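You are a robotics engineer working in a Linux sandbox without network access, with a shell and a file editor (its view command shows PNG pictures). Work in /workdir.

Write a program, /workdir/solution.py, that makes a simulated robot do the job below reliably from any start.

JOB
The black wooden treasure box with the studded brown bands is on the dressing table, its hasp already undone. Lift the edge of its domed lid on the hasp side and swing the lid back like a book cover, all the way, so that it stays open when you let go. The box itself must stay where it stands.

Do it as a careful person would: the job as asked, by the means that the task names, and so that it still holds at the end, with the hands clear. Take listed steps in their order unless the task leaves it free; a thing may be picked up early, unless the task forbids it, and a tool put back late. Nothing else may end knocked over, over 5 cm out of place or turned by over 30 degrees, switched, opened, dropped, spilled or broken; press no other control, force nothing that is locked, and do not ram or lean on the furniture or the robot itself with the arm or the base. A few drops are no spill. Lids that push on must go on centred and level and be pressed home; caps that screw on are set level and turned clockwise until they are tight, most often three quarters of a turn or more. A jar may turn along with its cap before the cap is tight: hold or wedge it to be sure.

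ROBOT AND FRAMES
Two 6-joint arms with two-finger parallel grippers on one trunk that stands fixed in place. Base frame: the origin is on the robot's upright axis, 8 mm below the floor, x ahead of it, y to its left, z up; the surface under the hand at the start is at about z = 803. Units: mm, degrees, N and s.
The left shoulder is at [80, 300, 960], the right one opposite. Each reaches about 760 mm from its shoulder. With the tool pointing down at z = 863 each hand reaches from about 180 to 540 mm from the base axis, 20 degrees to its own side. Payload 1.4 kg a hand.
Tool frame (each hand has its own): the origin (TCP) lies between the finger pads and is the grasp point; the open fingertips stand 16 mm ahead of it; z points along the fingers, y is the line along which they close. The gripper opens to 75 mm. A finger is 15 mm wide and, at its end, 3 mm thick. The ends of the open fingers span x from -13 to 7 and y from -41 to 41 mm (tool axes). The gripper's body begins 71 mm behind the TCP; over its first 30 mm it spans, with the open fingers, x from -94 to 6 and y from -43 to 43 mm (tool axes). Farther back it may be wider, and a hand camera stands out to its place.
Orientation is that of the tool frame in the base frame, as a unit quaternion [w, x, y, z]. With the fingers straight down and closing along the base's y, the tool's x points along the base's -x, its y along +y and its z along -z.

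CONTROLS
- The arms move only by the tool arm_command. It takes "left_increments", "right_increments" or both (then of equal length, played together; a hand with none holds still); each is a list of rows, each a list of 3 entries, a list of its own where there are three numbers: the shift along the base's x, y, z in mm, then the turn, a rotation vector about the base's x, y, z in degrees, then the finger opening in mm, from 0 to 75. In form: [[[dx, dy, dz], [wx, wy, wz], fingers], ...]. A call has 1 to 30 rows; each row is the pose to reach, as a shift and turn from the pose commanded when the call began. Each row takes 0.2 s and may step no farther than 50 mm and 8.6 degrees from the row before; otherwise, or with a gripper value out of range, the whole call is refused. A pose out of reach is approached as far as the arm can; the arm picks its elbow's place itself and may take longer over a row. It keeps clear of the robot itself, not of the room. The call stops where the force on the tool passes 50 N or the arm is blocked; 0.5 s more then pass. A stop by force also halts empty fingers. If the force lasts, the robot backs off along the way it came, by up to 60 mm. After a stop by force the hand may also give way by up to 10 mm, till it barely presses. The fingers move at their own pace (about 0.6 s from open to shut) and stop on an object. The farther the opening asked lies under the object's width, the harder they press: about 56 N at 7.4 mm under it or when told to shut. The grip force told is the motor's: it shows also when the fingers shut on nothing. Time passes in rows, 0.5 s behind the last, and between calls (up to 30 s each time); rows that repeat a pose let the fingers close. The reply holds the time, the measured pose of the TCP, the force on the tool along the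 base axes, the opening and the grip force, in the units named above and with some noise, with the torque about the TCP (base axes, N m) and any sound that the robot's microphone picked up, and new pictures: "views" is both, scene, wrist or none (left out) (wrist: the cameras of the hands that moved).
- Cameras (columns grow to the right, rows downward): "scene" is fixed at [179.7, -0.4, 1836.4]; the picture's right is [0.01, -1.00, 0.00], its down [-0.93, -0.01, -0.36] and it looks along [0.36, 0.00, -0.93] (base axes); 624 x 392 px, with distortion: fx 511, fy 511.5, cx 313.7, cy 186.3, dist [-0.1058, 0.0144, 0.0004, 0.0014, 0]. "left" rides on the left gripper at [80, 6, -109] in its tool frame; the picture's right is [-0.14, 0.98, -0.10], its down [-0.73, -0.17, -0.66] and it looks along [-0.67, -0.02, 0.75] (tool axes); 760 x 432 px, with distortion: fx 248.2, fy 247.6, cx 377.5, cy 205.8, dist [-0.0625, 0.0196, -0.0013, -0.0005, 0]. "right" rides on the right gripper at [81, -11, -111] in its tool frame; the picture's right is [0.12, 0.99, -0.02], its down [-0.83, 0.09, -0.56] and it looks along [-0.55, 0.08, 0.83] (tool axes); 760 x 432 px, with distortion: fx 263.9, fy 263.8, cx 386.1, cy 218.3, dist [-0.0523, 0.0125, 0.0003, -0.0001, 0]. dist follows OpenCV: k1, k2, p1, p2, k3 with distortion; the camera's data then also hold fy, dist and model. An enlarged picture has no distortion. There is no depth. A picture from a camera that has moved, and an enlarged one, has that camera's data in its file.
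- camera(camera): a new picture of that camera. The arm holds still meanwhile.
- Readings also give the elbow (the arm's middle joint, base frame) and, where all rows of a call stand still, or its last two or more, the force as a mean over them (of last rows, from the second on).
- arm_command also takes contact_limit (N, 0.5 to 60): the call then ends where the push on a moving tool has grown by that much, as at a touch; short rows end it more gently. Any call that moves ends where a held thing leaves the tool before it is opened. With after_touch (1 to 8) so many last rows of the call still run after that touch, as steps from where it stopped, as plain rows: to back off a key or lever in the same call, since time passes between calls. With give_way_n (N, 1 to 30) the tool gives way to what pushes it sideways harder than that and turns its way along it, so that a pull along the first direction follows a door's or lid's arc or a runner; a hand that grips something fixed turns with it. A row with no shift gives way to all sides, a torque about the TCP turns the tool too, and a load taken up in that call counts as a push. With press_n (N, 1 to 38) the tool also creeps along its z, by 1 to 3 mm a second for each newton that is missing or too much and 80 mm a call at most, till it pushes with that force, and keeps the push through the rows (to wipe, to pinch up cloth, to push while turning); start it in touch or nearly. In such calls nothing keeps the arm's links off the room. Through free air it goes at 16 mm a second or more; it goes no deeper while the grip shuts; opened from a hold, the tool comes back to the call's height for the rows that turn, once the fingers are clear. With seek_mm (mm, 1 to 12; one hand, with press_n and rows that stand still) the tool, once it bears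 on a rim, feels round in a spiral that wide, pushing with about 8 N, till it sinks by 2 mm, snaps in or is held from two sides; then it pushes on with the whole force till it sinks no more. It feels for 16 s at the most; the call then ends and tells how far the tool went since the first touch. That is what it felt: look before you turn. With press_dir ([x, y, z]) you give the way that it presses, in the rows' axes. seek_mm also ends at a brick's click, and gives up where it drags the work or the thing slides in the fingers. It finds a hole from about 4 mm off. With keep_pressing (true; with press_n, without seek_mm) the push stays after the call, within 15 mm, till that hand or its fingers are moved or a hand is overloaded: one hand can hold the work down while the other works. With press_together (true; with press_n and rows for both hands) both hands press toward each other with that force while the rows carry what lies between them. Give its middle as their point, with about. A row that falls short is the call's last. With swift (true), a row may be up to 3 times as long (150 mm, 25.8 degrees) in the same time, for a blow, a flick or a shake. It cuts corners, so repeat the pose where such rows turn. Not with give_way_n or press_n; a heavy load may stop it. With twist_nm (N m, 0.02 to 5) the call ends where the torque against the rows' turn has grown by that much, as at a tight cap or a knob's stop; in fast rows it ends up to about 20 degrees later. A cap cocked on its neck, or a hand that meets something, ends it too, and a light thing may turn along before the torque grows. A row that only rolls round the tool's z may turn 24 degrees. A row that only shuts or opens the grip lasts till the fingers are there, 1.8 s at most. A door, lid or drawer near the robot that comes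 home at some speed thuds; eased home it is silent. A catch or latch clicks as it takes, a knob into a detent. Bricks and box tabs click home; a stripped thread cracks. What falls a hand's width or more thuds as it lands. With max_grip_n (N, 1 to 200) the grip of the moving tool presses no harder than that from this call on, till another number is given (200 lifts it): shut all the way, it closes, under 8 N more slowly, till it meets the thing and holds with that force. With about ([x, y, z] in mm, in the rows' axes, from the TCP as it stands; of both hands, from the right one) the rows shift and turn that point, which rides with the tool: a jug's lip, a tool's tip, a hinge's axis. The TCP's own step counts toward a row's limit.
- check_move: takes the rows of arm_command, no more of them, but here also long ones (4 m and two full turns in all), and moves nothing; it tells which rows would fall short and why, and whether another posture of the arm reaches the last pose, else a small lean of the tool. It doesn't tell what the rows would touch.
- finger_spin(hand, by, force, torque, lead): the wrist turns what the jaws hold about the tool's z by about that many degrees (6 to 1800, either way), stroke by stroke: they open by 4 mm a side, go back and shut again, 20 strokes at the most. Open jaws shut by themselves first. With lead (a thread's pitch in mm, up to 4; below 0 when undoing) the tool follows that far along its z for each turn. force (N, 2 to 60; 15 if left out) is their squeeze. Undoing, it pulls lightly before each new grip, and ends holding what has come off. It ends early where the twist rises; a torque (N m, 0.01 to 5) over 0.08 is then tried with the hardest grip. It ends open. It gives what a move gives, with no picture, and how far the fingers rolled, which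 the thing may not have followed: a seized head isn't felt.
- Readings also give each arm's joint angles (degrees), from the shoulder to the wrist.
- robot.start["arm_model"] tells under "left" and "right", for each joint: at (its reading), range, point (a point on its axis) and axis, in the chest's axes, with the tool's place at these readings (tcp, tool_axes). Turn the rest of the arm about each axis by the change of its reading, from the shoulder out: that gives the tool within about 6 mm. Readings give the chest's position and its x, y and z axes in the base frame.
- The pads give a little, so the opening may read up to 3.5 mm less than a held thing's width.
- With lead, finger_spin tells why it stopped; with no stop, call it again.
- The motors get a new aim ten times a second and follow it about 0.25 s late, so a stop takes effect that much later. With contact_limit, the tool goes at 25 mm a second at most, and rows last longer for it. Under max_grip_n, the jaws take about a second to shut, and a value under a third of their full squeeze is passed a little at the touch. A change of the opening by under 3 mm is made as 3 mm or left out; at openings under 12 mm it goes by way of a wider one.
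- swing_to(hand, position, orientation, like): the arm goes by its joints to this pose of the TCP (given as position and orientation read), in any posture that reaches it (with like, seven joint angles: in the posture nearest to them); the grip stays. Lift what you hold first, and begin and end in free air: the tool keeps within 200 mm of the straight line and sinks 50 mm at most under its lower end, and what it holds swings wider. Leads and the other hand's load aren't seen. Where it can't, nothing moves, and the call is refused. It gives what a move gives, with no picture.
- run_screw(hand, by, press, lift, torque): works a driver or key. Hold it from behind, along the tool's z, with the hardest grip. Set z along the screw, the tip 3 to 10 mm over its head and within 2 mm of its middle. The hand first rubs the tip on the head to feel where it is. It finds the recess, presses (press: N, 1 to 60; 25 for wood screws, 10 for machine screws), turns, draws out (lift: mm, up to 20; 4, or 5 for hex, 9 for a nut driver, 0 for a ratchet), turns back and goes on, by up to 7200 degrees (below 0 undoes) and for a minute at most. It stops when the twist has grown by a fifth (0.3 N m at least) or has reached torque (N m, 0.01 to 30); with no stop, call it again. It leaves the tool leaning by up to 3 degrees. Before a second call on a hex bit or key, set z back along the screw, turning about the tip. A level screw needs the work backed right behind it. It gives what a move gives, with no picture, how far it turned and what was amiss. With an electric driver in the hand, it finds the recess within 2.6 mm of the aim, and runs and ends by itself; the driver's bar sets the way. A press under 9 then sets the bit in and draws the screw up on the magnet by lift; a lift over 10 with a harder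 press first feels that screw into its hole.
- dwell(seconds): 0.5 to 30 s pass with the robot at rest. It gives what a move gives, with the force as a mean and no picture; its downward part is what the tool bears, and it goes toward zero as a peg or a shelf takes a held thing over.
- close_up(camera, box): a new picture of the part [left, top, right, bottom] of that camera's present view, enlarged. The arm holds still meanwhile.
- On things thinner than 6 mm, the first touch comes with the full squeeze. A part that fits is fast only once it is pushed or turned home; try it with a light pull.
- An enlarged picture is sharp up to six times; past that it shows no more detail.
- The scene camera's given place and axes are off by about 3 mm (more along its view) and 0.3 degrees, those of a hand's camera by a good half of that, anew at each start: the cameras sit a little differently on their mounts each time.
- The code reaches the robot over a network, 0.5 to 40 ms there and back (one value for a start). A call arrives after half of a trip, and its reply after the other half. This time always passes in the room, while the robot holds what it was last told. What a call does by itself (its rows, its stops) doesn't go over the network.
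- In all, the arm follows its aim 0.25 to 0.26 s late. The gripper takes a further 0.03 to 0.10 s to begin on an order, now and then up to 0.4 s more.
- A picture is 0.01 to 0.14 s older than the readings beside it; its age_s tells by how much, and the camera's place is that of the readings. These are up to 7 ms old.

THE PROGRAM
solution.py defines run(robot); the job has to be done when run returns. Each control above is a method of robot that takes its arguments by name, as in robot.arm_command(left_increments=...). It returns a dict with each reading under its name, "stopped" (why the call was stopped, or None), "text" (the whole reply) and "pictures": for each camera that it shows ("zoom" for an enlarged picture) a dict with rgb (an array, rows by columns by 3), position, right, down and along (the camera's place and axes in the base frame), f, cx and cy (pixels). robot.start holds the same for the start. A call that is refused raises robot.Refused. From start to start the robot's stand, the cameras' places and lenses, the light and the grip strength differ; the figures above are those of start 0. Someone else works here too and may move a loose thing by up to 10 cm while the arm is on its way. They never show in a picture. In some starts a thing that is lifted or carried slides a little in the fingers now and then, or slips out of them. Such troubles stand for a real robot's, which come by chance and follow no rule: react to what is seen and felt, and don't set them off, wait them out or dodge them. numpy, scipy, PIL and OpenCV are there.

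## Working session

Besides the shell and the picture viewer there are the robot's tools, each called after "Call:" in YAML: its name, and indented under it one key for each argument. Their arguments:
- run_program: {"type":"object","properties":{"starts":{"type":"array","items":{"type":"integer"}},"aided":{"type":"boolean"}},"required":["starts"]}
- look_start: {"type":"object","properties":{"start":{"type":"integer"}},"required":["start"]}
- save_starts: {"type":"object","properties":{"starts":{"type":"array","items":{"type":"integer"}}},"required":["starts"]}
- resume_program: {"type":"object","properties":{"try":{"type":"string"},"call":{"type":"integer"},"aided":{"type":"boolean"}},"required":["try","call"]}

Start 0 reads:
time_s: 0.0
left_position: [397.2, 300.4, 885.9]
left_orientation: [0.002, 0.0, 1.0, -0.004]
left_contact_force: [-0.3, 0.6, -0.1]
left_wrist_torque: [-0.02, 0.01, 0.0]
left_opening: 75.0
left_finger_force: 0.0
left_joint angles: [-0.3, 26.5, 0.0, 93.3, 59.9, 89.6, -0.3]
left_elbow: [197.9, 300.9, 1196.1]
right_position: [396.1, -297.4, 884.1]
right_orientation: [-0.002, -0.005, 1.0, 0.003]
right_contact_force: [-0.2, -0.1, 0.0]
right_wrist_torque: [0.05, -0.02, -0.01]
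right_opening: 75.0
right_finger_force: 0.0
right_joint angles: [0.3, 26.8, 0.0, 93.4, 60.0, 89.7, -0.3]
right_elbow: [199.0, -299.2, 1195.9]
chest position: [-0.0, -0.0, 960.1]
chest axes: [[1.0, 0.0, 0.0], [0.0, 1.0, 0.0], [0.0, 0.0, 1.0]]
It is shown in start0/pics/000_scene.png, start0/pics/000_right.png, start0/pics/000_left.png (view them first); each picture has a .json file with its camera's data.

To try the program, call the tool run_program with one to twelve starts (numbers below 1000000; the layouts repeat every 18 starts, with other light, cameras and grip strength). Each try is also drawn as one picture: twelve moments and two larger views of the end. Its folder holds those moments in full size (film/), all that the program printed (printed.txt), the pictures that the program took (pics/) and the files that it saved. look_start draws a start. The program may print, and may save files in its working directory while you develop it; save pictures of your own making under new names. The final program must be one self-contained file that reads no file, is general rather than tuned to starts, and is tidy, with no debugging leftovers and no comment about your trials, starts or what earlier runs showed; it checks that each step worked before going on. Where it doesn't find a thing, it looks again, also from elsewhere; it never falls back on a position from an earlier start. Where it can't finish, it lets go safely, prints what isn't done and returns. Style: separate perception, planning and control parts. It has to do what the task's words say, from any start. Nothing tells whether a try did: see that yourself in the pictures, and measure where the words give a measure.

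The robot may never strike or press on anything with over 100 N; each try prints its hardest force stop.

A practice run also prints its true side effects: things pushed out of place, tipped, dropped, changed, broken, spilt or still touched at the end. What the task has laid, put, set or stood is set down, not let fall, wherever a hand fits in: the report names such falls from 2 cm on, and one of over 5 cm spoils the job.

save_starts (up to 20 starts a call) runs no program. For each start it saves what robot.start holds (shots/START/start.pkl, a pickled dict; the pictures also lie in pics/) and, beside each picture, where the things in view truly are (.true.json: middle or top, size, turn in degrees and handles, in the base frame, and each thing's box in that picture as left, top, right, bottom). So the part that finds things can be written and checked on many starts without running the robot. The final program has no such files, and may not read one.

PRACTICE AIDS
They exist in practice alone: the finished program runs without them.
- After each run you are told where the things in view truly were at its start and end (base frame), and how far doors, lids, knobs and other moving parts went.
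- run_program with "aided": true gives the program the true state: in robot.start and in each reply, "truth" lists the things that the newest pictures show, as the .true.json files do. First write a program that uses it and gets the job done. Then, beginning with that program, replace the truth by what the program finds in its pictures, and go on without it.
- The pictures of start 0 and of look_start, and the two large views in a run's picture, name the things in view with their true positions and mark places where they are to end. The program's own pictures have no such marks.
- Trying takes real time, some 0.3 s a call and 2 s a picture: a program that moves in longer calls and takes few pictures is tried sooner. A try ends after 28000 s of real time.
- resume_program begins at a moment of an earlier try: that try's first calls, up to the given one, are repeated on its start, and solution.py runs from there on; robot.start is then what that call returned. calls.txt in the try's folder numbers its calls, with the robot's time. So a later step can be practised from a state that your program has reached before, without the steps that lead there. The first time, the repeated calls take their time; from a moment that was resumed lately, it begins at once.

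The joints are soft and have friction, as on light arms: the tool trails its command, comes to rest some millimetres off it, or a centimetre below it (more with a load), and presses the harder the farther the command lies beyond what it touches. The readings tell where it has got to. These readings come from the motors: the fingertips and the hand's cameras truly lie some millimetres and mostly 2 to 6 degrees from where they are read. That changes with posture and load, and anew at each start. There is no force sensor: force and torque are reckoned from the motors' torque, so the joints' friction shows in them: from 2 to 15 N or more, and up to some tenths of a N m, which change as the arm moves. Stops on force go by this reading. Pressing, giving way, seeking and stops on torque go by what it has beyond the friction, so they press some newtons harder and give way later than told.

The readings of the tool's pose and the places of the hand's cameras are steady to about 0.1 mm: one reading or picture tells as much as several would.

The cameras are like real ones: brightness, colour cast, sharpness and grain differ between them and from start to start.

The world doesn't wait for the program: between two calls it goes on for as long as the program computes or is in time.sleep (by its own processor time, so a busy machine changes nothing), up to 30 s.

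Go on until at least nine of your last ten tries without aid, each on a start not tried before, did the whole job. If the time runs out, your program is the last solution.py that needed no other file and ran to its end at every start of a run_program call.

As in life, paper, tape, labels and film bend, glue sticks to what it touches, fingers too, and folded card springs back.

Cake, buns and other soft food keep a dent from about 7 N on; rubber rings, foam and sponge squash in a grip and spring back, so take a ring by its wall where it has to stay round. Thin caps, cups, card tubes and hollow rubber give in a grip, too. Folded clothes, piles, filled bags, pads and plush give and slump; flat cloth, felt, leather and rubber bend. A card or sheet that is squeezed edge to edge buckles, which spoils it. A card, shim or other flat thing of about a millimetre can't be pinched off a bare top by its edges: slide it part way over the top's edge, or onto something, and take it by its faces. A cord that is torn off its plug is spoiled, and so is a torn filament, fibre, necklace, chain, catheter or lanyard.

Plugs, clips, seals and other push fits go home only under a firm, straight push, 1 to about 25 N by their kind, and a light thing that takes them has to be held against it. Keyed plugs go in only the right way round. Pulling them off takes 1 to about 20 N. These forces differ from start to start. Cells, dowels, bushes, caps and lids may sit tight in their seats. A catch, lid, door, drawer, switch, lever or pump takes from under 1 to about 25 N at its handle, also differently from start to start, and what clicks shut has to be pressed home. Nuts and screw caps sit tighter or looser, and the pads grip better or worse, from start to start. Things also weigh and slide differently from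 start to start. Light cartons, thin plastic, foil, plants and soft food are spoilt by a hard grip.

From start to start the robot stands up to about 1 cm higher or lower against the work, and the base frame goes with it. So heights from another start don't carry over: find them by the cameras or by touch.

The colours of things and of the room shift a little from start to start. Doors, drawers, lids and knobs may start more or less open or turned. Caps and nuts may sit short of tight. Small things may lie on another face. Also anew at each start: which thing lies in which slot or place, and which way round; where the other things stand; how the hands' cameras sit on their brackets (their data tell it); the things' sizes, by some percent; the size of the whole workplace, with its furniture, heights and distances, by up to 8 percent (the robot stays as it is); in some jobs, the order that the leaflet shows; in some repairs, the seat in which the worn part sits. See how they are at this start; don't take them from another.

```bash
cd /workdir; ls -laR . | head -50; cat start0/pics/*.json
```

```text
.:
total 16
drwxr-xr-x  4 agent agent 4096 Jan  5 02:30 .
drwxr-xr-x 22 root  root  4096 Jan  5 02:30 ..
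drwxr-xr-x  2 agent agent 4096 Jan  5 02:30 pics
drwxr-xr-x  3 agent agent 4096 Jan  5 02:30 start0

./pics:
total 8
drwxr-xr-x 2 agent agent 4096 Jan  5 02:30 .
drwxr-xr-x 4 agent agent 4096 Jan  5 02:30 ..

./start0:
total 12
drwxr-xr-x 3 agent agent 4096 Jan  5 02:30 .
drwxr-xr-x 4 agent agent 4096 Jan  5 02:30 ..
drwxr-xr-x 2 agent agent 4096 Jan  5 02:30 pics

./start0/pics:
total 1108
drwxr-xr-x 2 agent agent   4096 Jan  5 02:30 .
drwxr-xr-x 3 agent agent   4096 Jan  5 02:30 ..
-rw-r--r-- 1 agent agent    275 Jan  1  1970 000_left.json
-rw-r--r-- 1 agent agent 365360 Jan  1  1970 000_left.png
-rw-r--r-- 1 agent agent    274 Jan  1  1970 000_right.json
-rw-r--r-- 1 agent agent 366242 Jan  1  1970 000_right.png
-rw-r--r-- 1 agent agent    273 Jan  1  1970 000_scene.json
-rw-r--r-- 1 agent agent 373003 Jan  1  1970 000_scene.png
{"position": [316.4, 307.4, 994.5], "right": [0.1426, 0.9856, 0.091], "down": [0.7296, -0.1669, 0.6632], "along": [0.6688, -0.0282, -0.7429], "f": 248.2, "cx": 377.5, "cy": 205.8, "fy": 247.6, "dist": [-0.0625, 0.0196, -0.0013, -0.0005, 0], "model": "radial", "age_s": 0.031}{"position": [314.9, -309.7, 995.8], "right": [-0.1288, 0.9914, 0.0206], "down": [0.8257, 0.0957, 0.5559], "along": [0.5492, 0.0886, -0.831], "f": 263.9, "cx": 386.1, "cy": 218.3, "fy": 263.8, "dist": [-0.0523, 0.0125, 0.0003, -0.0001, 0], "model": "radial", "age_s": 0.049}{"position": [179.7, -0.4, 1836.4], "right": [0.0102, -0.9999, 0.0], "down": [-0.9322, -0.0095, -0.3617], "along": [0.3617, 0.0037, -0.9323], "f": 511.0, "cx": 313.7, "cy": 186.3, "fy": 511.5, "dist": [-0.1058, 0.0144, 0.0004, 0.0014, 0], "model": "radial", "age_s": 0.045}
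```

View /workdir/start0/pics/000_scene.png

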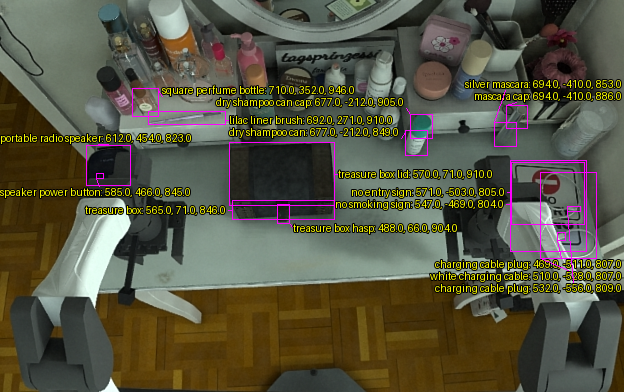

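View /workdir/start0/pics/000_right.png

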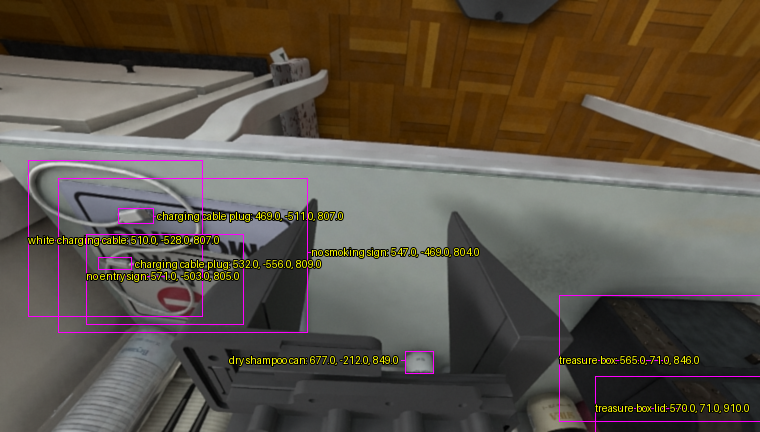

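View /workdir/start0/pics/000_left.png

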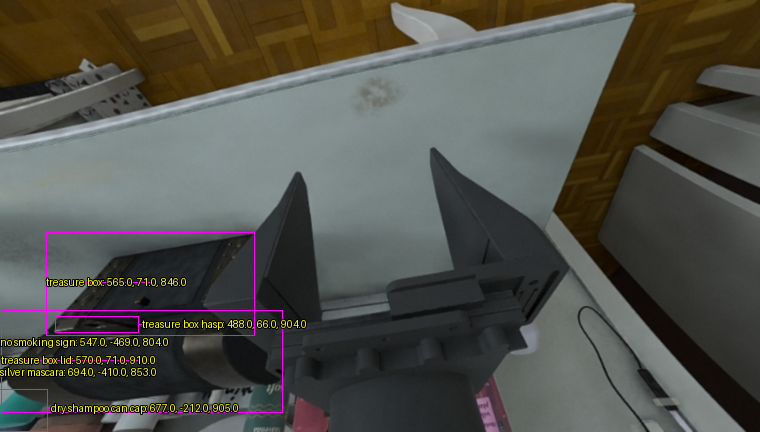

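Call:
save_starts:
  starts: [0,1,2,3,4,5,6,7,8,9,10,11,12,13,14,15,16,17]

```text
shots/0: start.pkl, pics/000_scene.true.json, pics/000_right.true.json, pics/000_left.true.json
shots/1: start.pkl, pics/000_scene.true.json, pics/000_right.true.json, pics/000_left.true.json
shots/2: start.pkl, pics/000_scene.true.json, pics/000_right.true.json, pics/000_left.true.json
shots/3: start.pkl, pics/000_scene.true.json, pics/000_right.true.json, pics/000_left.true.json
shots/4: start.pkl, pics/000_scene.true.json, pics/000_right.true.json, pics/000_left.true.json
shots/5: start.pkl, pics/000_scene.true.json, pics/000_right.true.json, pics/000_left.true.json
shots/6: start.pkl, pics/000_scene.true.json, pics/000_right.true.json, pics/000_left.true.json
shots/7: start.pkl, pics/000_scene.true.json, pics/000_right.true.json, pics/000_left.true.json
shots/8: start.pkl, pics/000_scene.true.json, pics/000_right.true.json, pics/000_left.true.json
shots/9: start.pkl, pics/000_scene.true.json, pics/000_right.true.json, pics/000_left.true.json
shots/10: start.pkl, pics/000_scene.true.json, pics/000_right.true.json, pics/000_left.true.json
shots/11: start.pkl, pics/000_scene.true.json, pics/000_right.true.json, pics/000_left.true.json
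shots/12: start.pkl, pics/000_scene.true.json, pics/000_right.true.json, pics/000_left.true.json
shots/13: start.pkl, pics/000_scene.true.json, pics/000_right.true.json, pics/000_left.true.json
shots/14: start.pkl, pics/000_scene.true.json, pics/000_right.true.json, pics/000_left.true.json
shots/15: start.pkl, pics/000_scene.true.json, pics/000_right.true.json, pics/000_left.true.json
shots/16: start.pkl, pics/000_scene.true.json, pics/000_right.true.json, pics/000_left.true.json
shots/17: start.pkl, pics/000_scene.true.json, pics/000_right.true.json, pics/000_left.true.json
```

```bash
cd /workdir; ls; ls -R shots | head -40; nproc; free -g; python3 -c "import cv2,scipy,numpy;print(cv2.__version__,scipy.__version__,numpy.__version__)"; pip list 2>/dev/null
```

```text
pics
shots
start0
shots:
0
1
10
11
12
13
14
15
16
17
2
3
4
5
6
7
8
9

shots/0:
pics
start.pkl

shots/0/pics:
000_left.json
000_left.png
000_left.true.json
000_right.json
000_right.png
000_right.true.json
000_scene.json
000_scene.png
000_scene.true.json

shots/1:
pics
start.pkl

shots/1/pics:
2
               total        used        free      shared  buff/cache   available
Mem:               3           0           3           0           0           3
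Swap:              0           0           0
4.12.0 1.16.1 2.3.5
```

```bash
cd /workdir; cat shots/0/pics/000_scene.true.json; echo; python3 -c "
import pickle,json
d=pickle.load(open('shots/0/start.pkl','rb'))
for k,v in d.items():
    if k=='pictures':
        for c,p in v.items(): print(c,{a:(b if a!='rgb' else b.shape) for a,b in p.items()})
    else: print(k,v)
"
```

```text
{"time_s": 0.0, "things": [{"name": "treasure box lid", "centre": [570.0, 71.0, 910.0], "handles": [[508.0, 67.0, 904.0]], "moves": "turns", "axis": [-0.06, 1.0, 0.0], "pivot": [628.0, 75.0, 889.0], "now": -0.0, "shut_open": [0.0, 100.0], "box": [229, 142, 334, 205]}, {"name": "charging cable plug", "centre": [469.0, -511.0, 807.0], "size": [28.0, 12.0, 6.0], "yaw": 109.0, "tilt": 0, "foot_top_z": [804.0, 810.0], "box": [557, 232, 565, 240]}, {"name": "no smoking sign", "centre": [547.0, -469.0, 804.0], "size": [208.0, 203.0, 2.0], "yaw": -91.0, "tilt": 0, "foot_top_z": [803.0, 804.0], "box": [510, 160, 586, 251]}, {"name": "treasure box hasp", "centre": [488.0, 66.0, 904.0], "handles": [[471.0, 65.0, 912.0]], "moves": "turns", "axis": [-0.06, 1.0, 0.0], "pivot": [509.0, 67.0, 900.0], "now": 100.0, "shut_open": [0.0, 100.0], "box": [277, 204, 289, 223]}, {"name": "speaker power button", "centre": [585.0, 466.0, 845.0], "moves": "slides", "axis": [0.0, 0.0, -1.0], "now": -0.0, "shut_open": [0.0, 2.0], "box": [96, 173, 103, 178]}, {"name": "portable radio speaker", "centre": [612.0, 454.0, 823.0], "size": [103.0, 112.0, 41.0], "yaw": -82.0, "tilt": 0, "foot_top_z": [803.0, 844.0], "box": [86, 145, 130, 185]}, {"name": "white charging cable", "centre": [510.0, -528.0, 807.0], "corners": [[612.0, -516.0, 808.0], [456.0, -460.0, 806.0], [432.0, -573.0, 805.0], [585.0, -572.0, 808.0]], "top_z": 809.0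, "box": [540, 172, 596, 258]}, {"name": "no entry sign", "centre": [571.0, -503.0, 805.0], "size": [150.0, 135.0, 2.0], "yaw": -93.0, "tilt": 0, "foot_top_z": [804.0, 806.0], "box": [511, 162, 584, 224]}, {"name": "treasure box", "centre": [565.0, 71.0, 846.0], "size": [200.0, 125.0, 86.0], "yaw": -86.0, "tilt": 0, "foot_top_z": [803.0, 889.0], "box": [232, 200, 334, 219]}, {"name": "dry shampoo can cap", "centre": [677.0, -212.0, 905.0], "size": [37.0, 37.0, 38.0], "yaw": -83.0, "tilt": 0, "foot_top_z": [886.0, 924.0], "box": [410, 114, 432, 138]}, {"name": "dry shampoo can", "centre": [677.0, -212.0, 849.0], "size": [36.0, 36.0, 92.0], "yaw": -83.0, "tilt": 0, "foot_top_z": [803.0, 894.0], "box": [405, 130, 427, 155]}, {"name": "lilac liner brush", "centre": [692.0, 271.0, 910.0], "size": [6.0, 6.0, 161.0], "yaw": -171.0, "tilt": 90, "foot_top_z": [906.0, 913.0], "box": [148, 111, 225, 124]}, {"name": "charging cable plug", "centre": [532.0, -556.0, 809.0], "size": [28.0, 7.0, 6.0], "yaw": -99.0, "tilt": 0, "foot_top_z": [806.0, 812.0], "box": [567, 206, 580, 211]}, {"name": "mascara cap", "centre": [694.0, -410.0, 886.0], "size": [23.0, 23.0, 125.0], "yaw": -136.0, "tilt": 0, "foot_top_z": [824.0, 948.0], "box": [506, 105, 527, 128]}, {"name": "silver mascara", "centre": [694.0, -410.0, 853.0], "size": [22.0, 22.0, 100.0], "yaw": -136.0, "tilt": 0, "foot_top_z": [803.0, 903.0], "box": [494, 122, 516, 146]}, {"name": "square perfume bottle", "centre": [710.0, 352.0, 946.0], "size": [35.0, 23.0, 78.0], "yaw": -81.0, "tilt": 0, "foot_top_z": [907.0, 985.0], "box": [132, 88, 158, 116]}]}
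stopped None
text time_s: 0.0
left_position: [397.2, 300.4, 885.9]
left_orientation: [0.002, 0.0, 1.0, -0.004]
left_contact_force: [-0.3, 0.6, -0.1]
left_wrist_torque: [-0.02, 0.01, 0.0]
left_opening: 75.0
left_finger_force: 0.0
left_joint angles: [-0.3, 26.5, 0.0, 93.3, 59.9, 89.6, -0.3]
left_elbow: [197.9, 300.9, 1196.1]
right_position: [396.1, -297.4, 884.1]
right_orientation: [-0.002, -0.005, 1.0, 0.003]
right_contact_force: [-0.2, -0.1, 0.0]
right_wrist_torque: [0.05, -0.02, -0.01]
right_opening: 75.0
right_finger_force: 0.0
right_joint angles: [0.3, 26.8, 0.0, 93.4, 60.0, 89.7, -0.3]
right_elbow: [199.0, -299.2, 1195.9]
chest position: [-0.0, -0.0, 960.1]
chest axes: [[1.0, 0.0, 0.0], [0.0, 1.0, 0.0], [0.0, 0.0, 1.0]]
time_s 0.0
left_position [397.2, 300.4, 885.9]
left_orientation [0.002, 0.0, 1.0, -0.004]
left_contact_force [-0.3, 0.6, -0.1]
left_wrist_torque [-0.02, 0.01, 0.0]
left_opening 75.0
left_finger_force 0.0
left_joint angles [-0.3, 26.5, 0.0, 93.3, 59.9, 89.6, -0.3]
left_elbow [197.9, 300.9, 1196.1]
right_position [396.1, -297.4, 884.1]
right_orientation [-0.002, -0.005, 1.0, 0.003]
right_contact_force [-0.2, -0.1, 0.0]
right_wrist_torque [0.05, -0.02, -0.01]
right_opening 75.0
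right_finger_force 0.0
right_joint angles [0.3, 26.8, 0.0, 93.4, 60.0, 89.7, -0.3]
right_elbow [199.0, -299.2, 1195.9]
chest position [-0.0, -0.0, 960.1]
chest axes [[1.0, 0.0, 0.0], [0.0, 1.0, 0.0], [0.0, 0.0, 1.0]]
scene {'position': array([ 1.7970e+02, -4.0000e-01,  1.8364e+03]), 'right': array([ 0.0102, -0.9999,  0.    ]), 'down': array([-0.9322, -0.0095, -0.3617]), 'along': array([ 0.3617,  0.0037, -0.9323]), 'f': 511.0, 'cx': 313.7, 'cy': 186.3, 'fy': 511.5, 'dist': array([-0.1058,  0.0144,  0.0004,  0.0014,  0.    ]), 'model': 'radial', 'age_s': 0.045, 'rgb': (392, 624, 3)}
right {'position': array([ 314.9, -309.7,  995.8]), 'right': array([-0.1288,  0.9914,  0.0206]), 'down': array([0.8257, 0.0957, 0.5559]), 'along': array([ 0.5492,  0.0886, -0.831 ]), 'f': 263.9, 'cx': 386.1, 'cy': 218.3, 'fy': 263.8, 'dist': array([-0.0523,  0.0125,  0.0003, -0.0001,  0.    ]), 'model': 'radial', 'age_s': 0.049, 'rgb': (432, 760, 3)}
left {'position': array([316.4, 307.4, 994.5]), 'right': array([0.1426, 0.9856, 0.091 ]), 'down': array([ 0.7296, -0.1669,  0.6632]), 'along': array([ 0.6688, -0.0282, -0.7429]), 'f': 248.2, 'cx': 377.5, 'cy': 205.8, 'fy': 247.6, 'dist': array([-0.0625,  0.0196, -0.0013, -0.0005,  0.    ]), 'model': 'radial', 'age_s': 0.031, 'rgb': (432, 760, 3)}
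arm_model {'left': {'at': [-0.26, 26.52, 0.0, 93.32, 59.93, 89.6, -0.28], 'range': [[-148.0, 173.0], [-88.0, 118.0], [0.0, 0.0], [2.0, 175.0], [-88.0, 88.0], [2.0, 178.0], [-118.0, 118.0]], 'point': [[60.0, 300.0, -40.9], [80.0, 300.1, 0.0], [80.0, 300.1, 0.0], [197.9, 300.6, 236.2], [440.3, 301.7, 166.4], [480.1, 301.9, 92.5], [440.7, 301.5, 57.1]], 'axis': [[0.0, 0.0, -1.0], [-0.0046, 1.0, 0.0], [0.0, 0.0, 0.0], [-0.0046, 1.0, 0.0], [-0.0046, 1.0, 0.0], [1.0, 0.0046, 0.004], [-0.004, 0.007, 1.0]], 'slides': [False, False, False, False, False, False, False], 'tcp': [397.2, 300.6, -74.1], 'tool_axes': [[-1.0, 0.0003, -0.004], [0.0003, 1.0, -0.007], [0.004, -0.007, -1.0]]}, 'right': {'at': [0.31, 26.79, 0.0, 93.42, 59.99, 89.71, -0.25], 'range': [[-148.0, 173.0], [-88.0, 118.0], [0.0, 0.0], [2.0, 175.0], [-88.0, 88.0], [2.0, 178.0], [-118.0, 118.0]], 'point': [[60.0, -300.0, -40.9], [80.0, -299.9, 0.0], [80.0, -299.9, 0.0], [199.0, -299.2, 235.7], [440.9, -297.9, 164.2], [480.1, -297.7, 90.1], [440.5, -297.7, 54.9]], 'axis': [[0.0, 0.0, 1.0], [-0.0055, 1.0, 0.0], [0.0, 0.0, 0.0], [-0.0055, 1.0, 0.0], [-0.0055, 1.0, 0.0], [-1.0, -0.0055, 0.0035], [-0.0036, 0.0051, -1.0]], 'slides': [False, False, False, False, False, False, False], 'tcp': [396.1, -297.5, -75.9], 'tool_axes': [[-0.9999, -0.0099, 0.0035], [-0.0098, 0.9999, 0.0051], [-0.0036, 0.0051, -1.0]]}}
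```

```bash
cd /workdir; python3 -c "
import json
from PIL import Image
for s in range(18):
    t=json.load(open(f'shots/{s}/pics/000_scene.true.json'))['things']
    d={x['name']:x for x in t}
    b=d['treasure box'];l=d['treasure box lid'];h=d.get('treasure box hasp')
    print(s,b['centre'],b['size'],b['yaw'],b['foot_top_z'],'| lid',l['centre'],l['handles'],l['pivot'],l['now'],l['shut_open'],'| hasp',h and (h['handles'],h['pivot'],h['now'],h['shut_open']))
for k in range(2):
    W=Image.new('RGB',(624*3,392*3))
    for i in range(9):
        W.paste(Image.open(f'shots/{k*9+i}/pics/000_scene.png'),(624*(i%3),392*(i//3)))
    W.save(f'pics/sheet{k}.png')
"
```

```text
0 [565.0, 71.0, 846.0] [200.0, 125.0, 86.0] -86.0 [803.0, 889.0] | lid [570.0, 71.0, 910.0] [[508.0, 67.0, 904.0]] [628.0, 75.0, 889.0] -0.0 [0.0, 100.0] | hasp ([[471.0, 65.0, 912.0]], [509.0, 67.0, 900.0], 100.0, [0.0, 100.0])Traceback (most recent call last):
  File "<string>", line 7, in <module>
    b=d['treasure box'];l=d['treasure box lid'];h=d.get('treasure box hasp')
      ~^^^^^^^^^^^^^^^^
KeyError: 'treasure box'
```

View /workdir/pics/sheet0.png

```text
The path /workdir/pics/sheet0.png does not exist. Please provide a valid path.
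```

View /workdir/pics/sheet1.png

```text
The path /workdir/pics/sheet1.png does not exist. Please provide a valid path.
```

```bash
cd /workdir; cat > tr.py <<'E'
import json
def truth(s):
    d={}
    for c in ('scene','left','right'):
        for x in json.load(open(f'/workdir/shots/{s}/pics/000_{c}.true.json'))['things']:
            d.setdefault(x['name'],x)
    return d
E
python3 -c "
import json
from tr import truth
from PIL import Image
for s in range(18):
    d=truth(s)
    b=d.get('treasure box');l=d['treasure box lid'];h=d.get('treasure box hasp')
    print(s,b and (b['centre'],b['size'],b['yaw'],b['foot_top_z']),'| lid',l['centre'],l['handles'],l['pivot'],l['axis'],l['now'],l['shut_open'],'| hasp',h and (h['handles'],h['pivot'],h['now'],h['shut_open']))
for k in range(2):
    W=Image.new('RGB',(624*3,392*3))
    for i in range(9):
        W.paste(Image.open(f'shots/{k*9+i}/pics/000_scene.png'),(624*(i%3),392*(i//3)))
    W.save(f'pics/sheet{k}.png')
"
```

```text
0 ([565.0, 71.0, 846.0], [200.0, 125.0, 86.0], -86.0, [803.0, 889.0]) | lid [570.0, 71.0, 910.0] [[508.0, 67.0, 904.0]] [628.0, 75.0, 889.0] [-0.06, 1.0, 0.0] -0.0 [0.0, 100.0] | hasp ([[471.0, 65.0, 912.0]], [509.0, 67.0, 900.0], 100.0, [0.0, 100.0])
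1 None | lid [567.0, 23.0, 889.0] [[499.0, 27.0, 882.0]] [629.0, 18.0, 866.0] [0.07, 1.0, 0.0] -0.0 [0.0, 100.0] | hasp ([[459.0, 30.0, 891.0]], [500.0, 27.0, 878.0], 100.0, [0.0, 100.0])
2 None | lid [534.0, 47.0, 929.0] [[466.0, 51.0, 922.0]] [597.0, 44.0, 906.0] [0.06, 1.0, 0.0] -0.0 [0.0, 100.0] | hasp ([[426.0, 53.0, 931.0]], [467.0, 51.0, 918.0], 100.0, [0.0, 100.0])
3 None | lid [522.0, -8.0, 899.0] [[456.0, -6.0, 892.0]] [583.0, -9.0, 877.0] [0.03, 1.0, 0.0] -0.0 [0.0, 100.0] | hasp ([[418.0, -5.0, 901.0]], [457.0, -6.0, 888.0], 100.0, [0.0, 100.0])
4 ([562.0, 66.0, 827.0], [212.0, 133.0, 91.0], -84.0, [782.0, 873.0]) | lid [567.0, 66.0, 896.0] [[501.0, 59.0, 889.0]] [628.0, 73.0, 874.0] [-0.11, 0.99, 0.0] -0.0 [0.0, 100.0] | hasp ([[462.0, 54.0, 898.0]], [502.0, 59.0, 885.0], 100.0, [0.0, 100.0])
5 ([584.0, -54.0, 747.0], [181.0, 113.0, 78.0], -87.0, [709.0, 786.0]) | lid [588.0, -54.0, 806.0] [[532.0, -57.0, 800.0]] [640.0, -51.0, 787.0] [-0.05, 1.0, 0.0] -0.0 [0.0, 100.0] | hasp ([[499.0, -59.0, 807.0]], [533.0, -57.0, 797.0], 100.0, [0.0, 100.0])
6 ([583.0, -77.0, 755.0], [190.0, 119.0, 82.0], -94.0, [714.0, 796.0]) | lid [588.0, -77.0, 816.0] [[528.0, -73.0, 810.0]] [642.0, -81.0, 796.0] [0.07, 1.0, 0.0] -0.0 [0.0, 100.0] | hasp ([[493.0, -70.0, 818.0]], [529.0, -73.0, 807.0], 100.0, [0.0, 100.0])
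7 ([538.0, -52.0, 775.0], [203.0, 127.0, 87.0], -88.0, [731.0, 818.0]) | lid [543.0, -52.0, 840.0] [[479.0, -54.0, 834.0]] [601.0, -50.0, 819.0] [-0.03, 1.0, 0.0] -0.0 [0.0, 100.0] | hasp ([[442.0, -55.0, 842.0]], [480.0, -54.0, 830.0], 100.0, [0.0, 100.0])
8 ([492.0, 68.0, 851.0], [212.0, 133.0, 91.0], -87.0, [805.0, 897.0]) | lid [497.0, 69.0, 920.0] [[431.0, 65.0, 913.0]] [558.0, 72.0, 897.0] [-0.05, 1.0, 0.0] -0.0 [0.0, 100.0] | hasp ([[392.0, 63.0, 921.0]], [432.0, 65.0, 909.0], 100.0, [0.0, 100.0])
9 ([606.0, 47.0, 749.0], [183.0, 114.0, 79.0], -84.0, [709.0, 788.0]) | lid [611.0, 47.0, 808.0] [[554.0, 42.0, 802.0]] [663.0, 52.0, 788.0] [-0.1, 1.0, 0.0] -0.0 [0.0, 100.0] | hasp ([[520.0, 38.0, 809.0]], [555.0, 42.0, 798.0], 100.0, [0.0, 100.0])
10 ([473.0, 93.0, 849.0], [218.0, 137.0, 94.0], -88.0, [802.0, 896.0]) | lid [478.0, 93.0, 920.0] [[410.0, 91.0, 913.0]] [541.0, 95.0, 897.0] [-0.03, 1.0, 0.0] -0.0 [0.0, 100.0] | hasp ([[370.0, 90.0, 922.0]], [411.0, 91.0, 909.0], 100.0, [0.0, 100.0])
11 ([513.0, -71.0, 788.0], [204.0, 127.0, 88.0], -95.0, [745.0, 832.0]) | lid [518.0, -71.0, 854.0] [[454.0, -66.0, 848.0]] [576.0, -77.0, 833.0] [0.09, 1.0, 0.0] -0.0 [0.0, 100.0] | hasp ([[417.0, -62.0, 856.0]], [455.0, -66.0, 844.0], 100.0, [0.0, 100.0])
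12 ([564.0, -139.0, 755.0], [193.0, 121.0, 83.0], -96.0, [714.0, 796.0]) | lid [569.0, -139.0, 817.0] [[509.0, -133.0, 811.0]] [624.0, -145.0, 797.0] [0.11, 0.99, 0.0] -0.0 [0.0, 100.0] | hasp ([[474.0, -129.0, 819.0]], [510.0, -133.0, 807.0], 100.0, [0.0, 100.0])
13 ([591.0, -24.0, 752.0], [189.0, 118.0, 81.0], -85.0, [711.0, 793.0]) | lid [595.0, -24.0, 813.0] [[537.0, -29.0, 807.0]] [650.0, -20.0, 793.0] [-0.08, 1.0, 0.0] -0.0 [0.0, 100.0] | hasp ([[502.0, -31.0, 814.0]], [538.0, -29.0, 803.0], 100.0, [0.0, 100.0])
14 ([568.0, 52.0, 755.0], [192.0, 120.0, 82.0], -84.0, [714.0, 796.0]) | lid [573.0, 52.0, 817.0] [[513.0, 46.0, 811.0]] [628.0, 58.0, 797.0] [-0.1, 1.0, 0.0] -0.0 [0.0, 100.0] | hasp ([[478.0, 43.0, 818.0]], [514.0, 46.0, 807.0], 100.0, [0.0, 100.0])
15 None | lid [547.0, -31.0, 928.0] [[478.0, -23.0, 921.0]] [610.0, -39.0, 905.0] [0.12, 0.99, 0.0] -0.0 [0.0, 100.0] | hasp ([[437.0, -18.0, 930.0]], [479.0, -23.0, 917.0], 100.0, [0.0, 100.0])
16 ([592.0, -40.0, 739.0], [181.0, 113.0, 78.0], -86.0, [700.0, 777.0]) | lid [597.0, -40.0, 797.0] [[540.0, -44.0, 791.0]] [649.0, -36.0, 778.0] [-0.07, 1.0, 0.0] -0.0 [0.0, 100.0] | hasp ([[507.0, -47.0, 798.0]], [541.0, -44.0, 788.0], 100.0, [0.0, 100.0])
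17 ([574.0, 53.0, 765.0], [184.0, 115.0, 79.0], -85.0, [726.0, 805.0]) | lid [578.0, 53.0, 825.0] [[521.0, 48.0, 819.0]] [631.0, 58.0, 805.0] [-0.09, 1.0, 0.0] -0.0 [0.0, 100.0] | hasp ([[487.0, 45.0, 826.0]], [522.0, 48.0, 815.0], 100.0, [0.0, 100.0])
```

View /workdir/pics/sheet0.png

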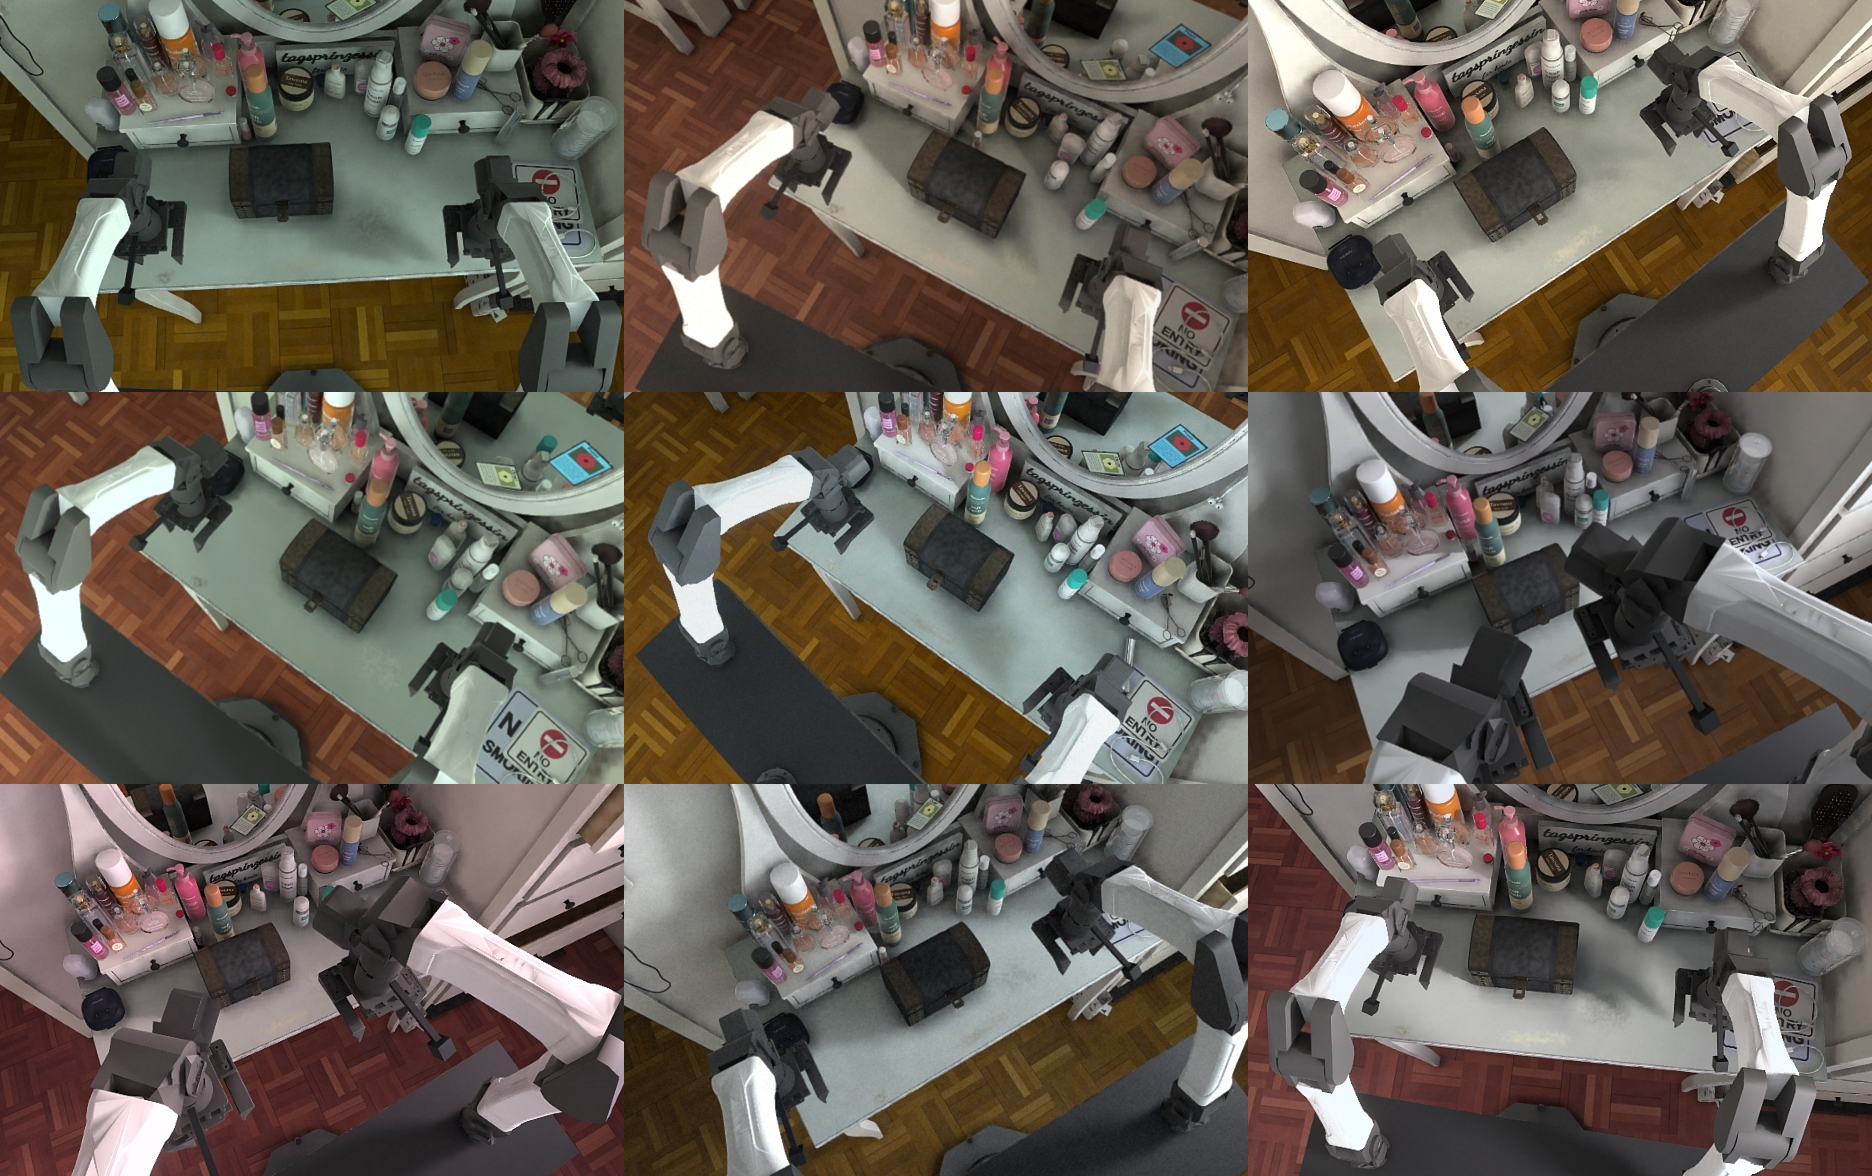

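View /workdir/pics/sheet1.png

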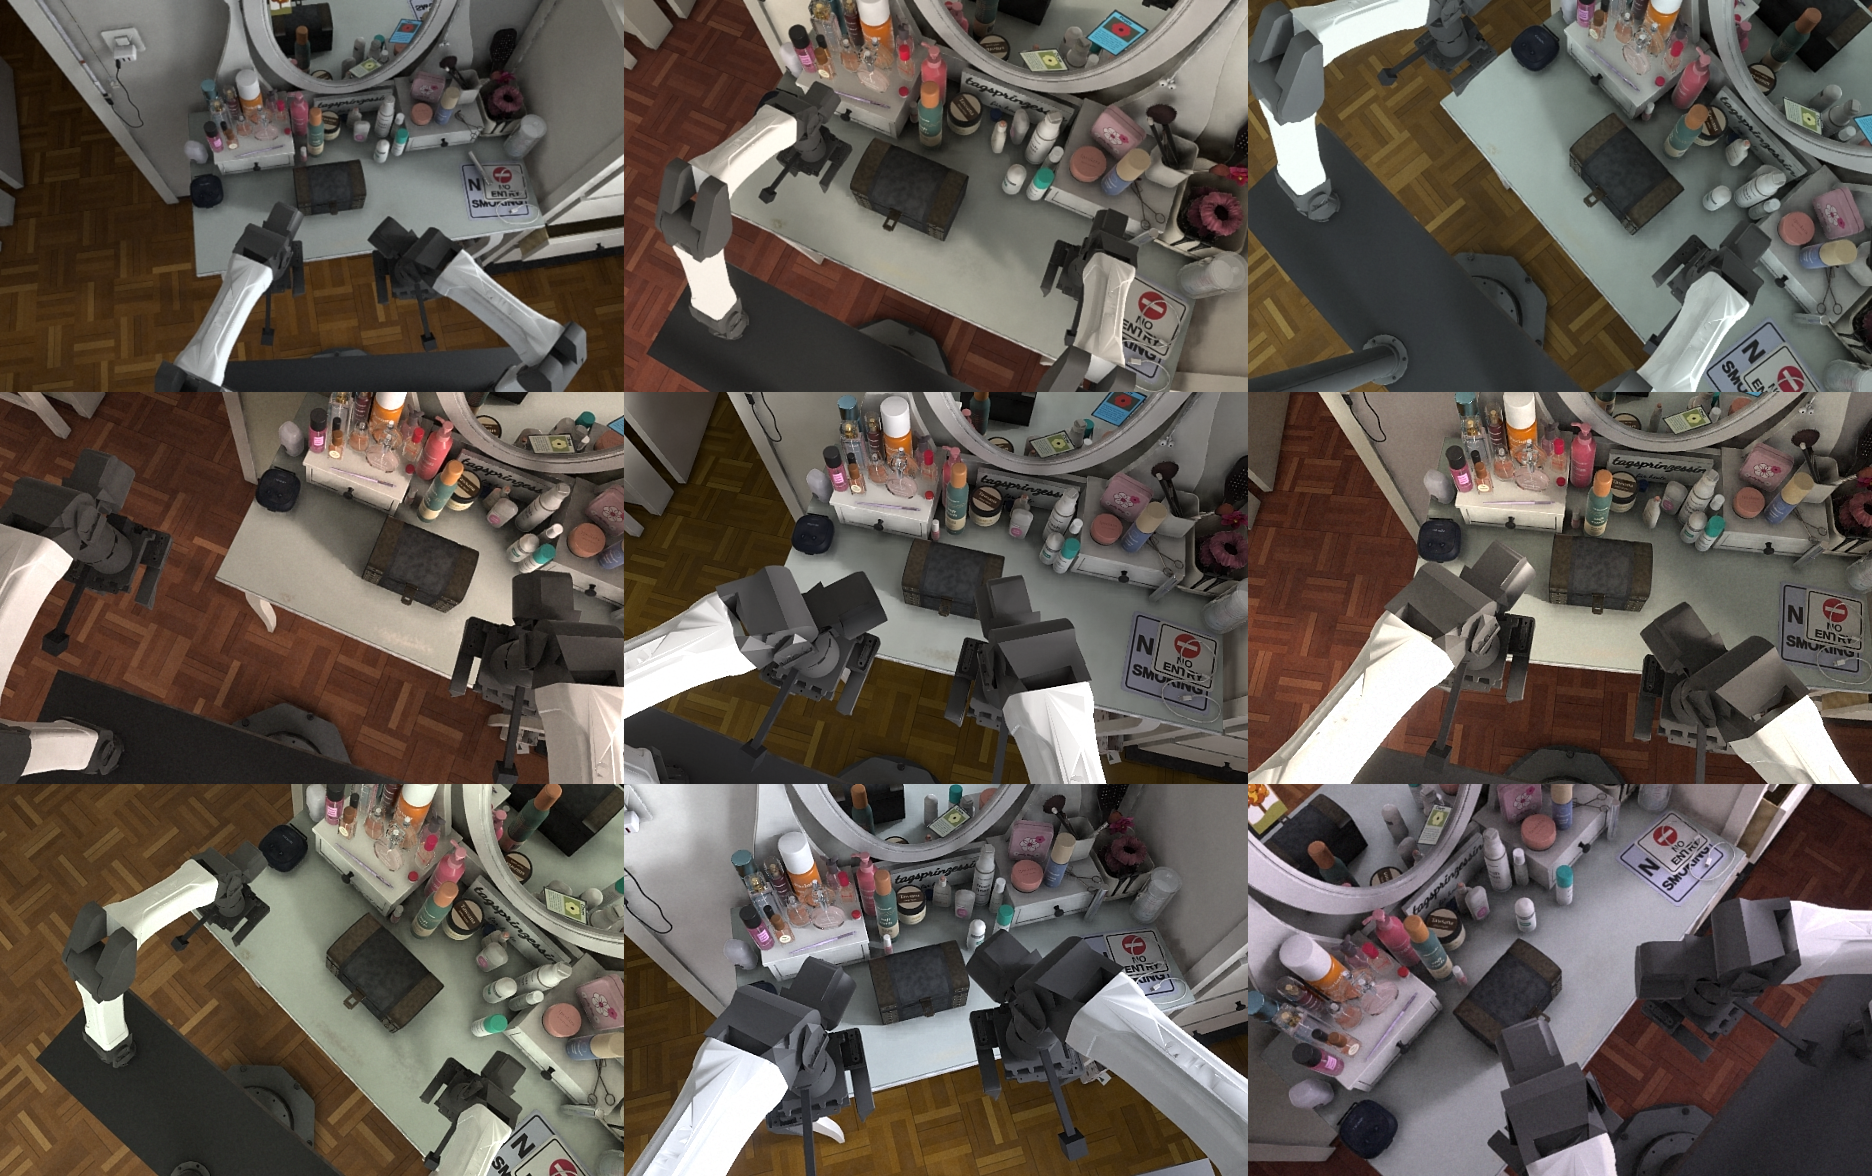

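```bash
cd /workdir; python3 -c "
import pickle,numpy as np
from tr import truth
from PIL import Image
np.set_printoptions(suppress=True,precision=2,linewidth=200)
for s in range(18):
    d=pickle.load(open(f'shots/{s}/start.pkl','rb'))
    p=d['pictures']['scene']
    print(s,d['left_position'],d['left_orientation'],d['right_position'],d['chest position'],p['position'],p['along'],p['f'],d['left_joint angles'])
W=Image.new('RGB',(760*2,432*3))
for i,s in enumerate([1,5,14]):
    W.paste(Image.open(f'shots/{s}/pics/000_right.png'),(0,432*i))
    W.paste(Image.open(f'shots/{s}/pics/000_left.png'),(760,432*i))
W.save('pics/w.png')
"
```

```text
0 [397.2, 300.4, 885.9] [0.002, 0.0, 1.0, -0.004] [396.1, -297.4, 884.1] [-0.0, -0.0, 960.1] [ 179.7   -0.4 1836.4] [ 0.36  0.   -0.93] 511.0 [-0.3, 26.5, 0.0, 93.3, 59.9, 89.6, -0.3]
1 [398.8, 303.6, 885.1] [0.004, -0.001, 1.0, 0.003] [396.6, -299.6, 884.0] [0.2, 0.0, 960.0] [ 217.2  -92.7 1835.6] [ 0.3   0.14 -0.94] 486.2 [-0.4, 26.6, 0.0, 93.3, 59.6, 90.4, -0.3]
2 [396.9, 303.1, 885.3] [0.001, 0.0, 1.0, 0.004] [397.4, -300.7, 884.4] [0.0, -0.1, 960.1] [ 229.1  142.7 1869.6] [ 0.22 -0.16 -0.96] 486.2 [-0.3, 26.6, 0.0, 93.3, 60.0, 90.4, -0.2]
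3 [399.0, 297.3, 885.7] [0.004, 0.005, 1.0, -0.003] [397.1, -302.6, 884.3] [-0.0, 0.0, 960.0] [ 214.5 -146.7 1839.9] [ 0.24  0.17 -0.95] 496.0 [0.3, 26.6, 0.0, 93.2, 59.7, 89.7, -0.2]
4 [395.6, 297.0, 888.2] [-0.003, 0.006, 1.0, -0.003] [398.4, -300.3, 884.5] [-0.0, -0.1, 959.9] [ 248.8 -156.6 1834.7] [ 0.23  0.21 -0.95] 462.3 [0.3, 26.5, 0.0, 93.0, 60.8, 89.6, -0.3]
5 [254.8, 95.0, 1004.2] [-0.005, -0.001, 1.0, 0.003] [306.4, -131.9, 1004.5] [0.0, 0.0, 960.1] [ 185.1   30.1 1628.4] [ 0.4  -0.17 -0.9 ] 486.2 [40.5, 10.1, 0.0, 88.2, 82.4, 89.8, 40.6]
6 [257.8, 94.8, 1019.7] [0.003, -0.001, 1.0, 0.002] [275.2, -188.7, 1019.3] [0.2, -0.1, 959.9] [ 169.2   19.2 1634.4] [ 0.35 -0.19 -0.92] 411.7 [40.5, 10.5, 0.0, 84.1, 85.4, 90.4, 40.6]
7 [397.5, 297.7, 885.1] [0.001, 0.005, 1.0, -0.003] [396.8, -299.6, 884.2] [-0.0, -0.1, 959.7] [ 201.8  125.  1753.6] [ 0.31 -0.17 -0.93] 476.7 [0.2, 26.7, 0.0, 93.2, 59.9, 89.6, -0.3]
8 [397.7, 298.9, 885.7] [0.003, 0.003, 1.0, -0.004] [396.2, -297.2, 884.1] [-0.0, 0.1, 960.0] [ 169.8  -36.1 1864. ] [ 0.29  0.04 -0.96] 496.0 [0.1, 26.6, 0.0, 93.3, 59.9, 89.6, -0.3]
9 [278.9, 184.0, 1007.1] [0.001, 0.003, 1.0, 0.003] [258.8, -88.8, 1007.3] [-0.1, -0.0, 960.1] [ 102.2  109.5 1983.2] [ 0.37 -0.02 -0.93] 481.4 [24.0, 3.5, 0.0, 94.7, 81.8, 90.3, 23.7]
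10 [397.6, 298.4, 886.3] [0.003, 0.007, 1.0, 0.003] [397.9, -296.9, 884.5] [-0.2, -0.1, 960.1] [ 201.7 -103.1 1873.1] [ 0.26  0.12 -0.96] 486.2 [0.5, 26.5, 0.0, 93.2, 60.0, 90.4, -0.3]
11 [397.5, 303.1, 885.2] [0.001, -0.001, 1.0, 0.003] [396.3, -299.9, 884.5] [0.1, 0.1, 960.0] [ 268.4 -156.  1790. ] [ 0.15  0.14 -0.98] 501.0 [-0.3, 26.7, 0.0, 93.2, 59.9, 90.4, -0.3]
12 [305.2, 299.8, 1021.4] [-0.003, 0.005, 1.0, 0.003] [313.4, -238.0, 1021.7] [0.1, 0.1, 959.9] [ 232.7   -8.1 1726.7] [ 0.24  0.07 -0.97] 491.1 [0.3, 4.5, 0.0, 90.5, 85.2, 90.3, -0.3]
13 [263.3, 75.4, 1015.9] [0.004, 0.001, 1.0, 0.001] [298.3, -158.0, 1018.7] [0.0, 0.1, 960.0] [ 217.3 -112.8 1635.2] [ 0.38  0.12 -0.92] 455.5 [42.4, 14.0, 0.0, 80.5, 85.2, 90.3, 42.3]
14 [277.0, 183.8, 1020.5] [-0.002, 0.0, 1.0, -0.004] [262.4, -78.3, 1020.9] [0.2, -0.0, 959.9] [ 227.3   73.1 1656.5] [ 0.32  0.07 -0.94] 470.4 [23.7, 3.5, 0.0, 91.7, 84.7, 89.4, 23.7]
15 [397.9, 297.3, 884.9] [0.002, 0.004, 1.0, -0.003] [395.2, -302.8, 884.3] [-0.2, 0.0, 960.0] [ 291.6  -62.3 1886.5] [ 0.15  0.12 -0.98] 476.7 [0.3, 26.7, 0.0, 93.3, 59.8, 89.6, -0.3]
16 [308.7, 122.3, 995.8] [-0.002, 0.002, 1.0, -0.004] [303.3, -136.2, 995.6] [-0.1, -0.2, 960.0] [ 195.7   18.1 1608.8] [ 0.42 -0.08 -0.9 ] 464.7 [31.1, 15.6, 0.0, 83.1, 81.2, 89.5, 30.8]
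17 [286.4, 172.9, 1025.7] [0.004, 0.001, 1.0, 0.001] [264.0, -63.8, 1024.3] [-0.2, -0.1, 959.9] [ 310.3  186.9 1669.7] [ 0.23 -0.24 -0.94] 496.0 [25.3, 6.2, 0.0, 87.5, 85.8, 90.3, 25.2]
```

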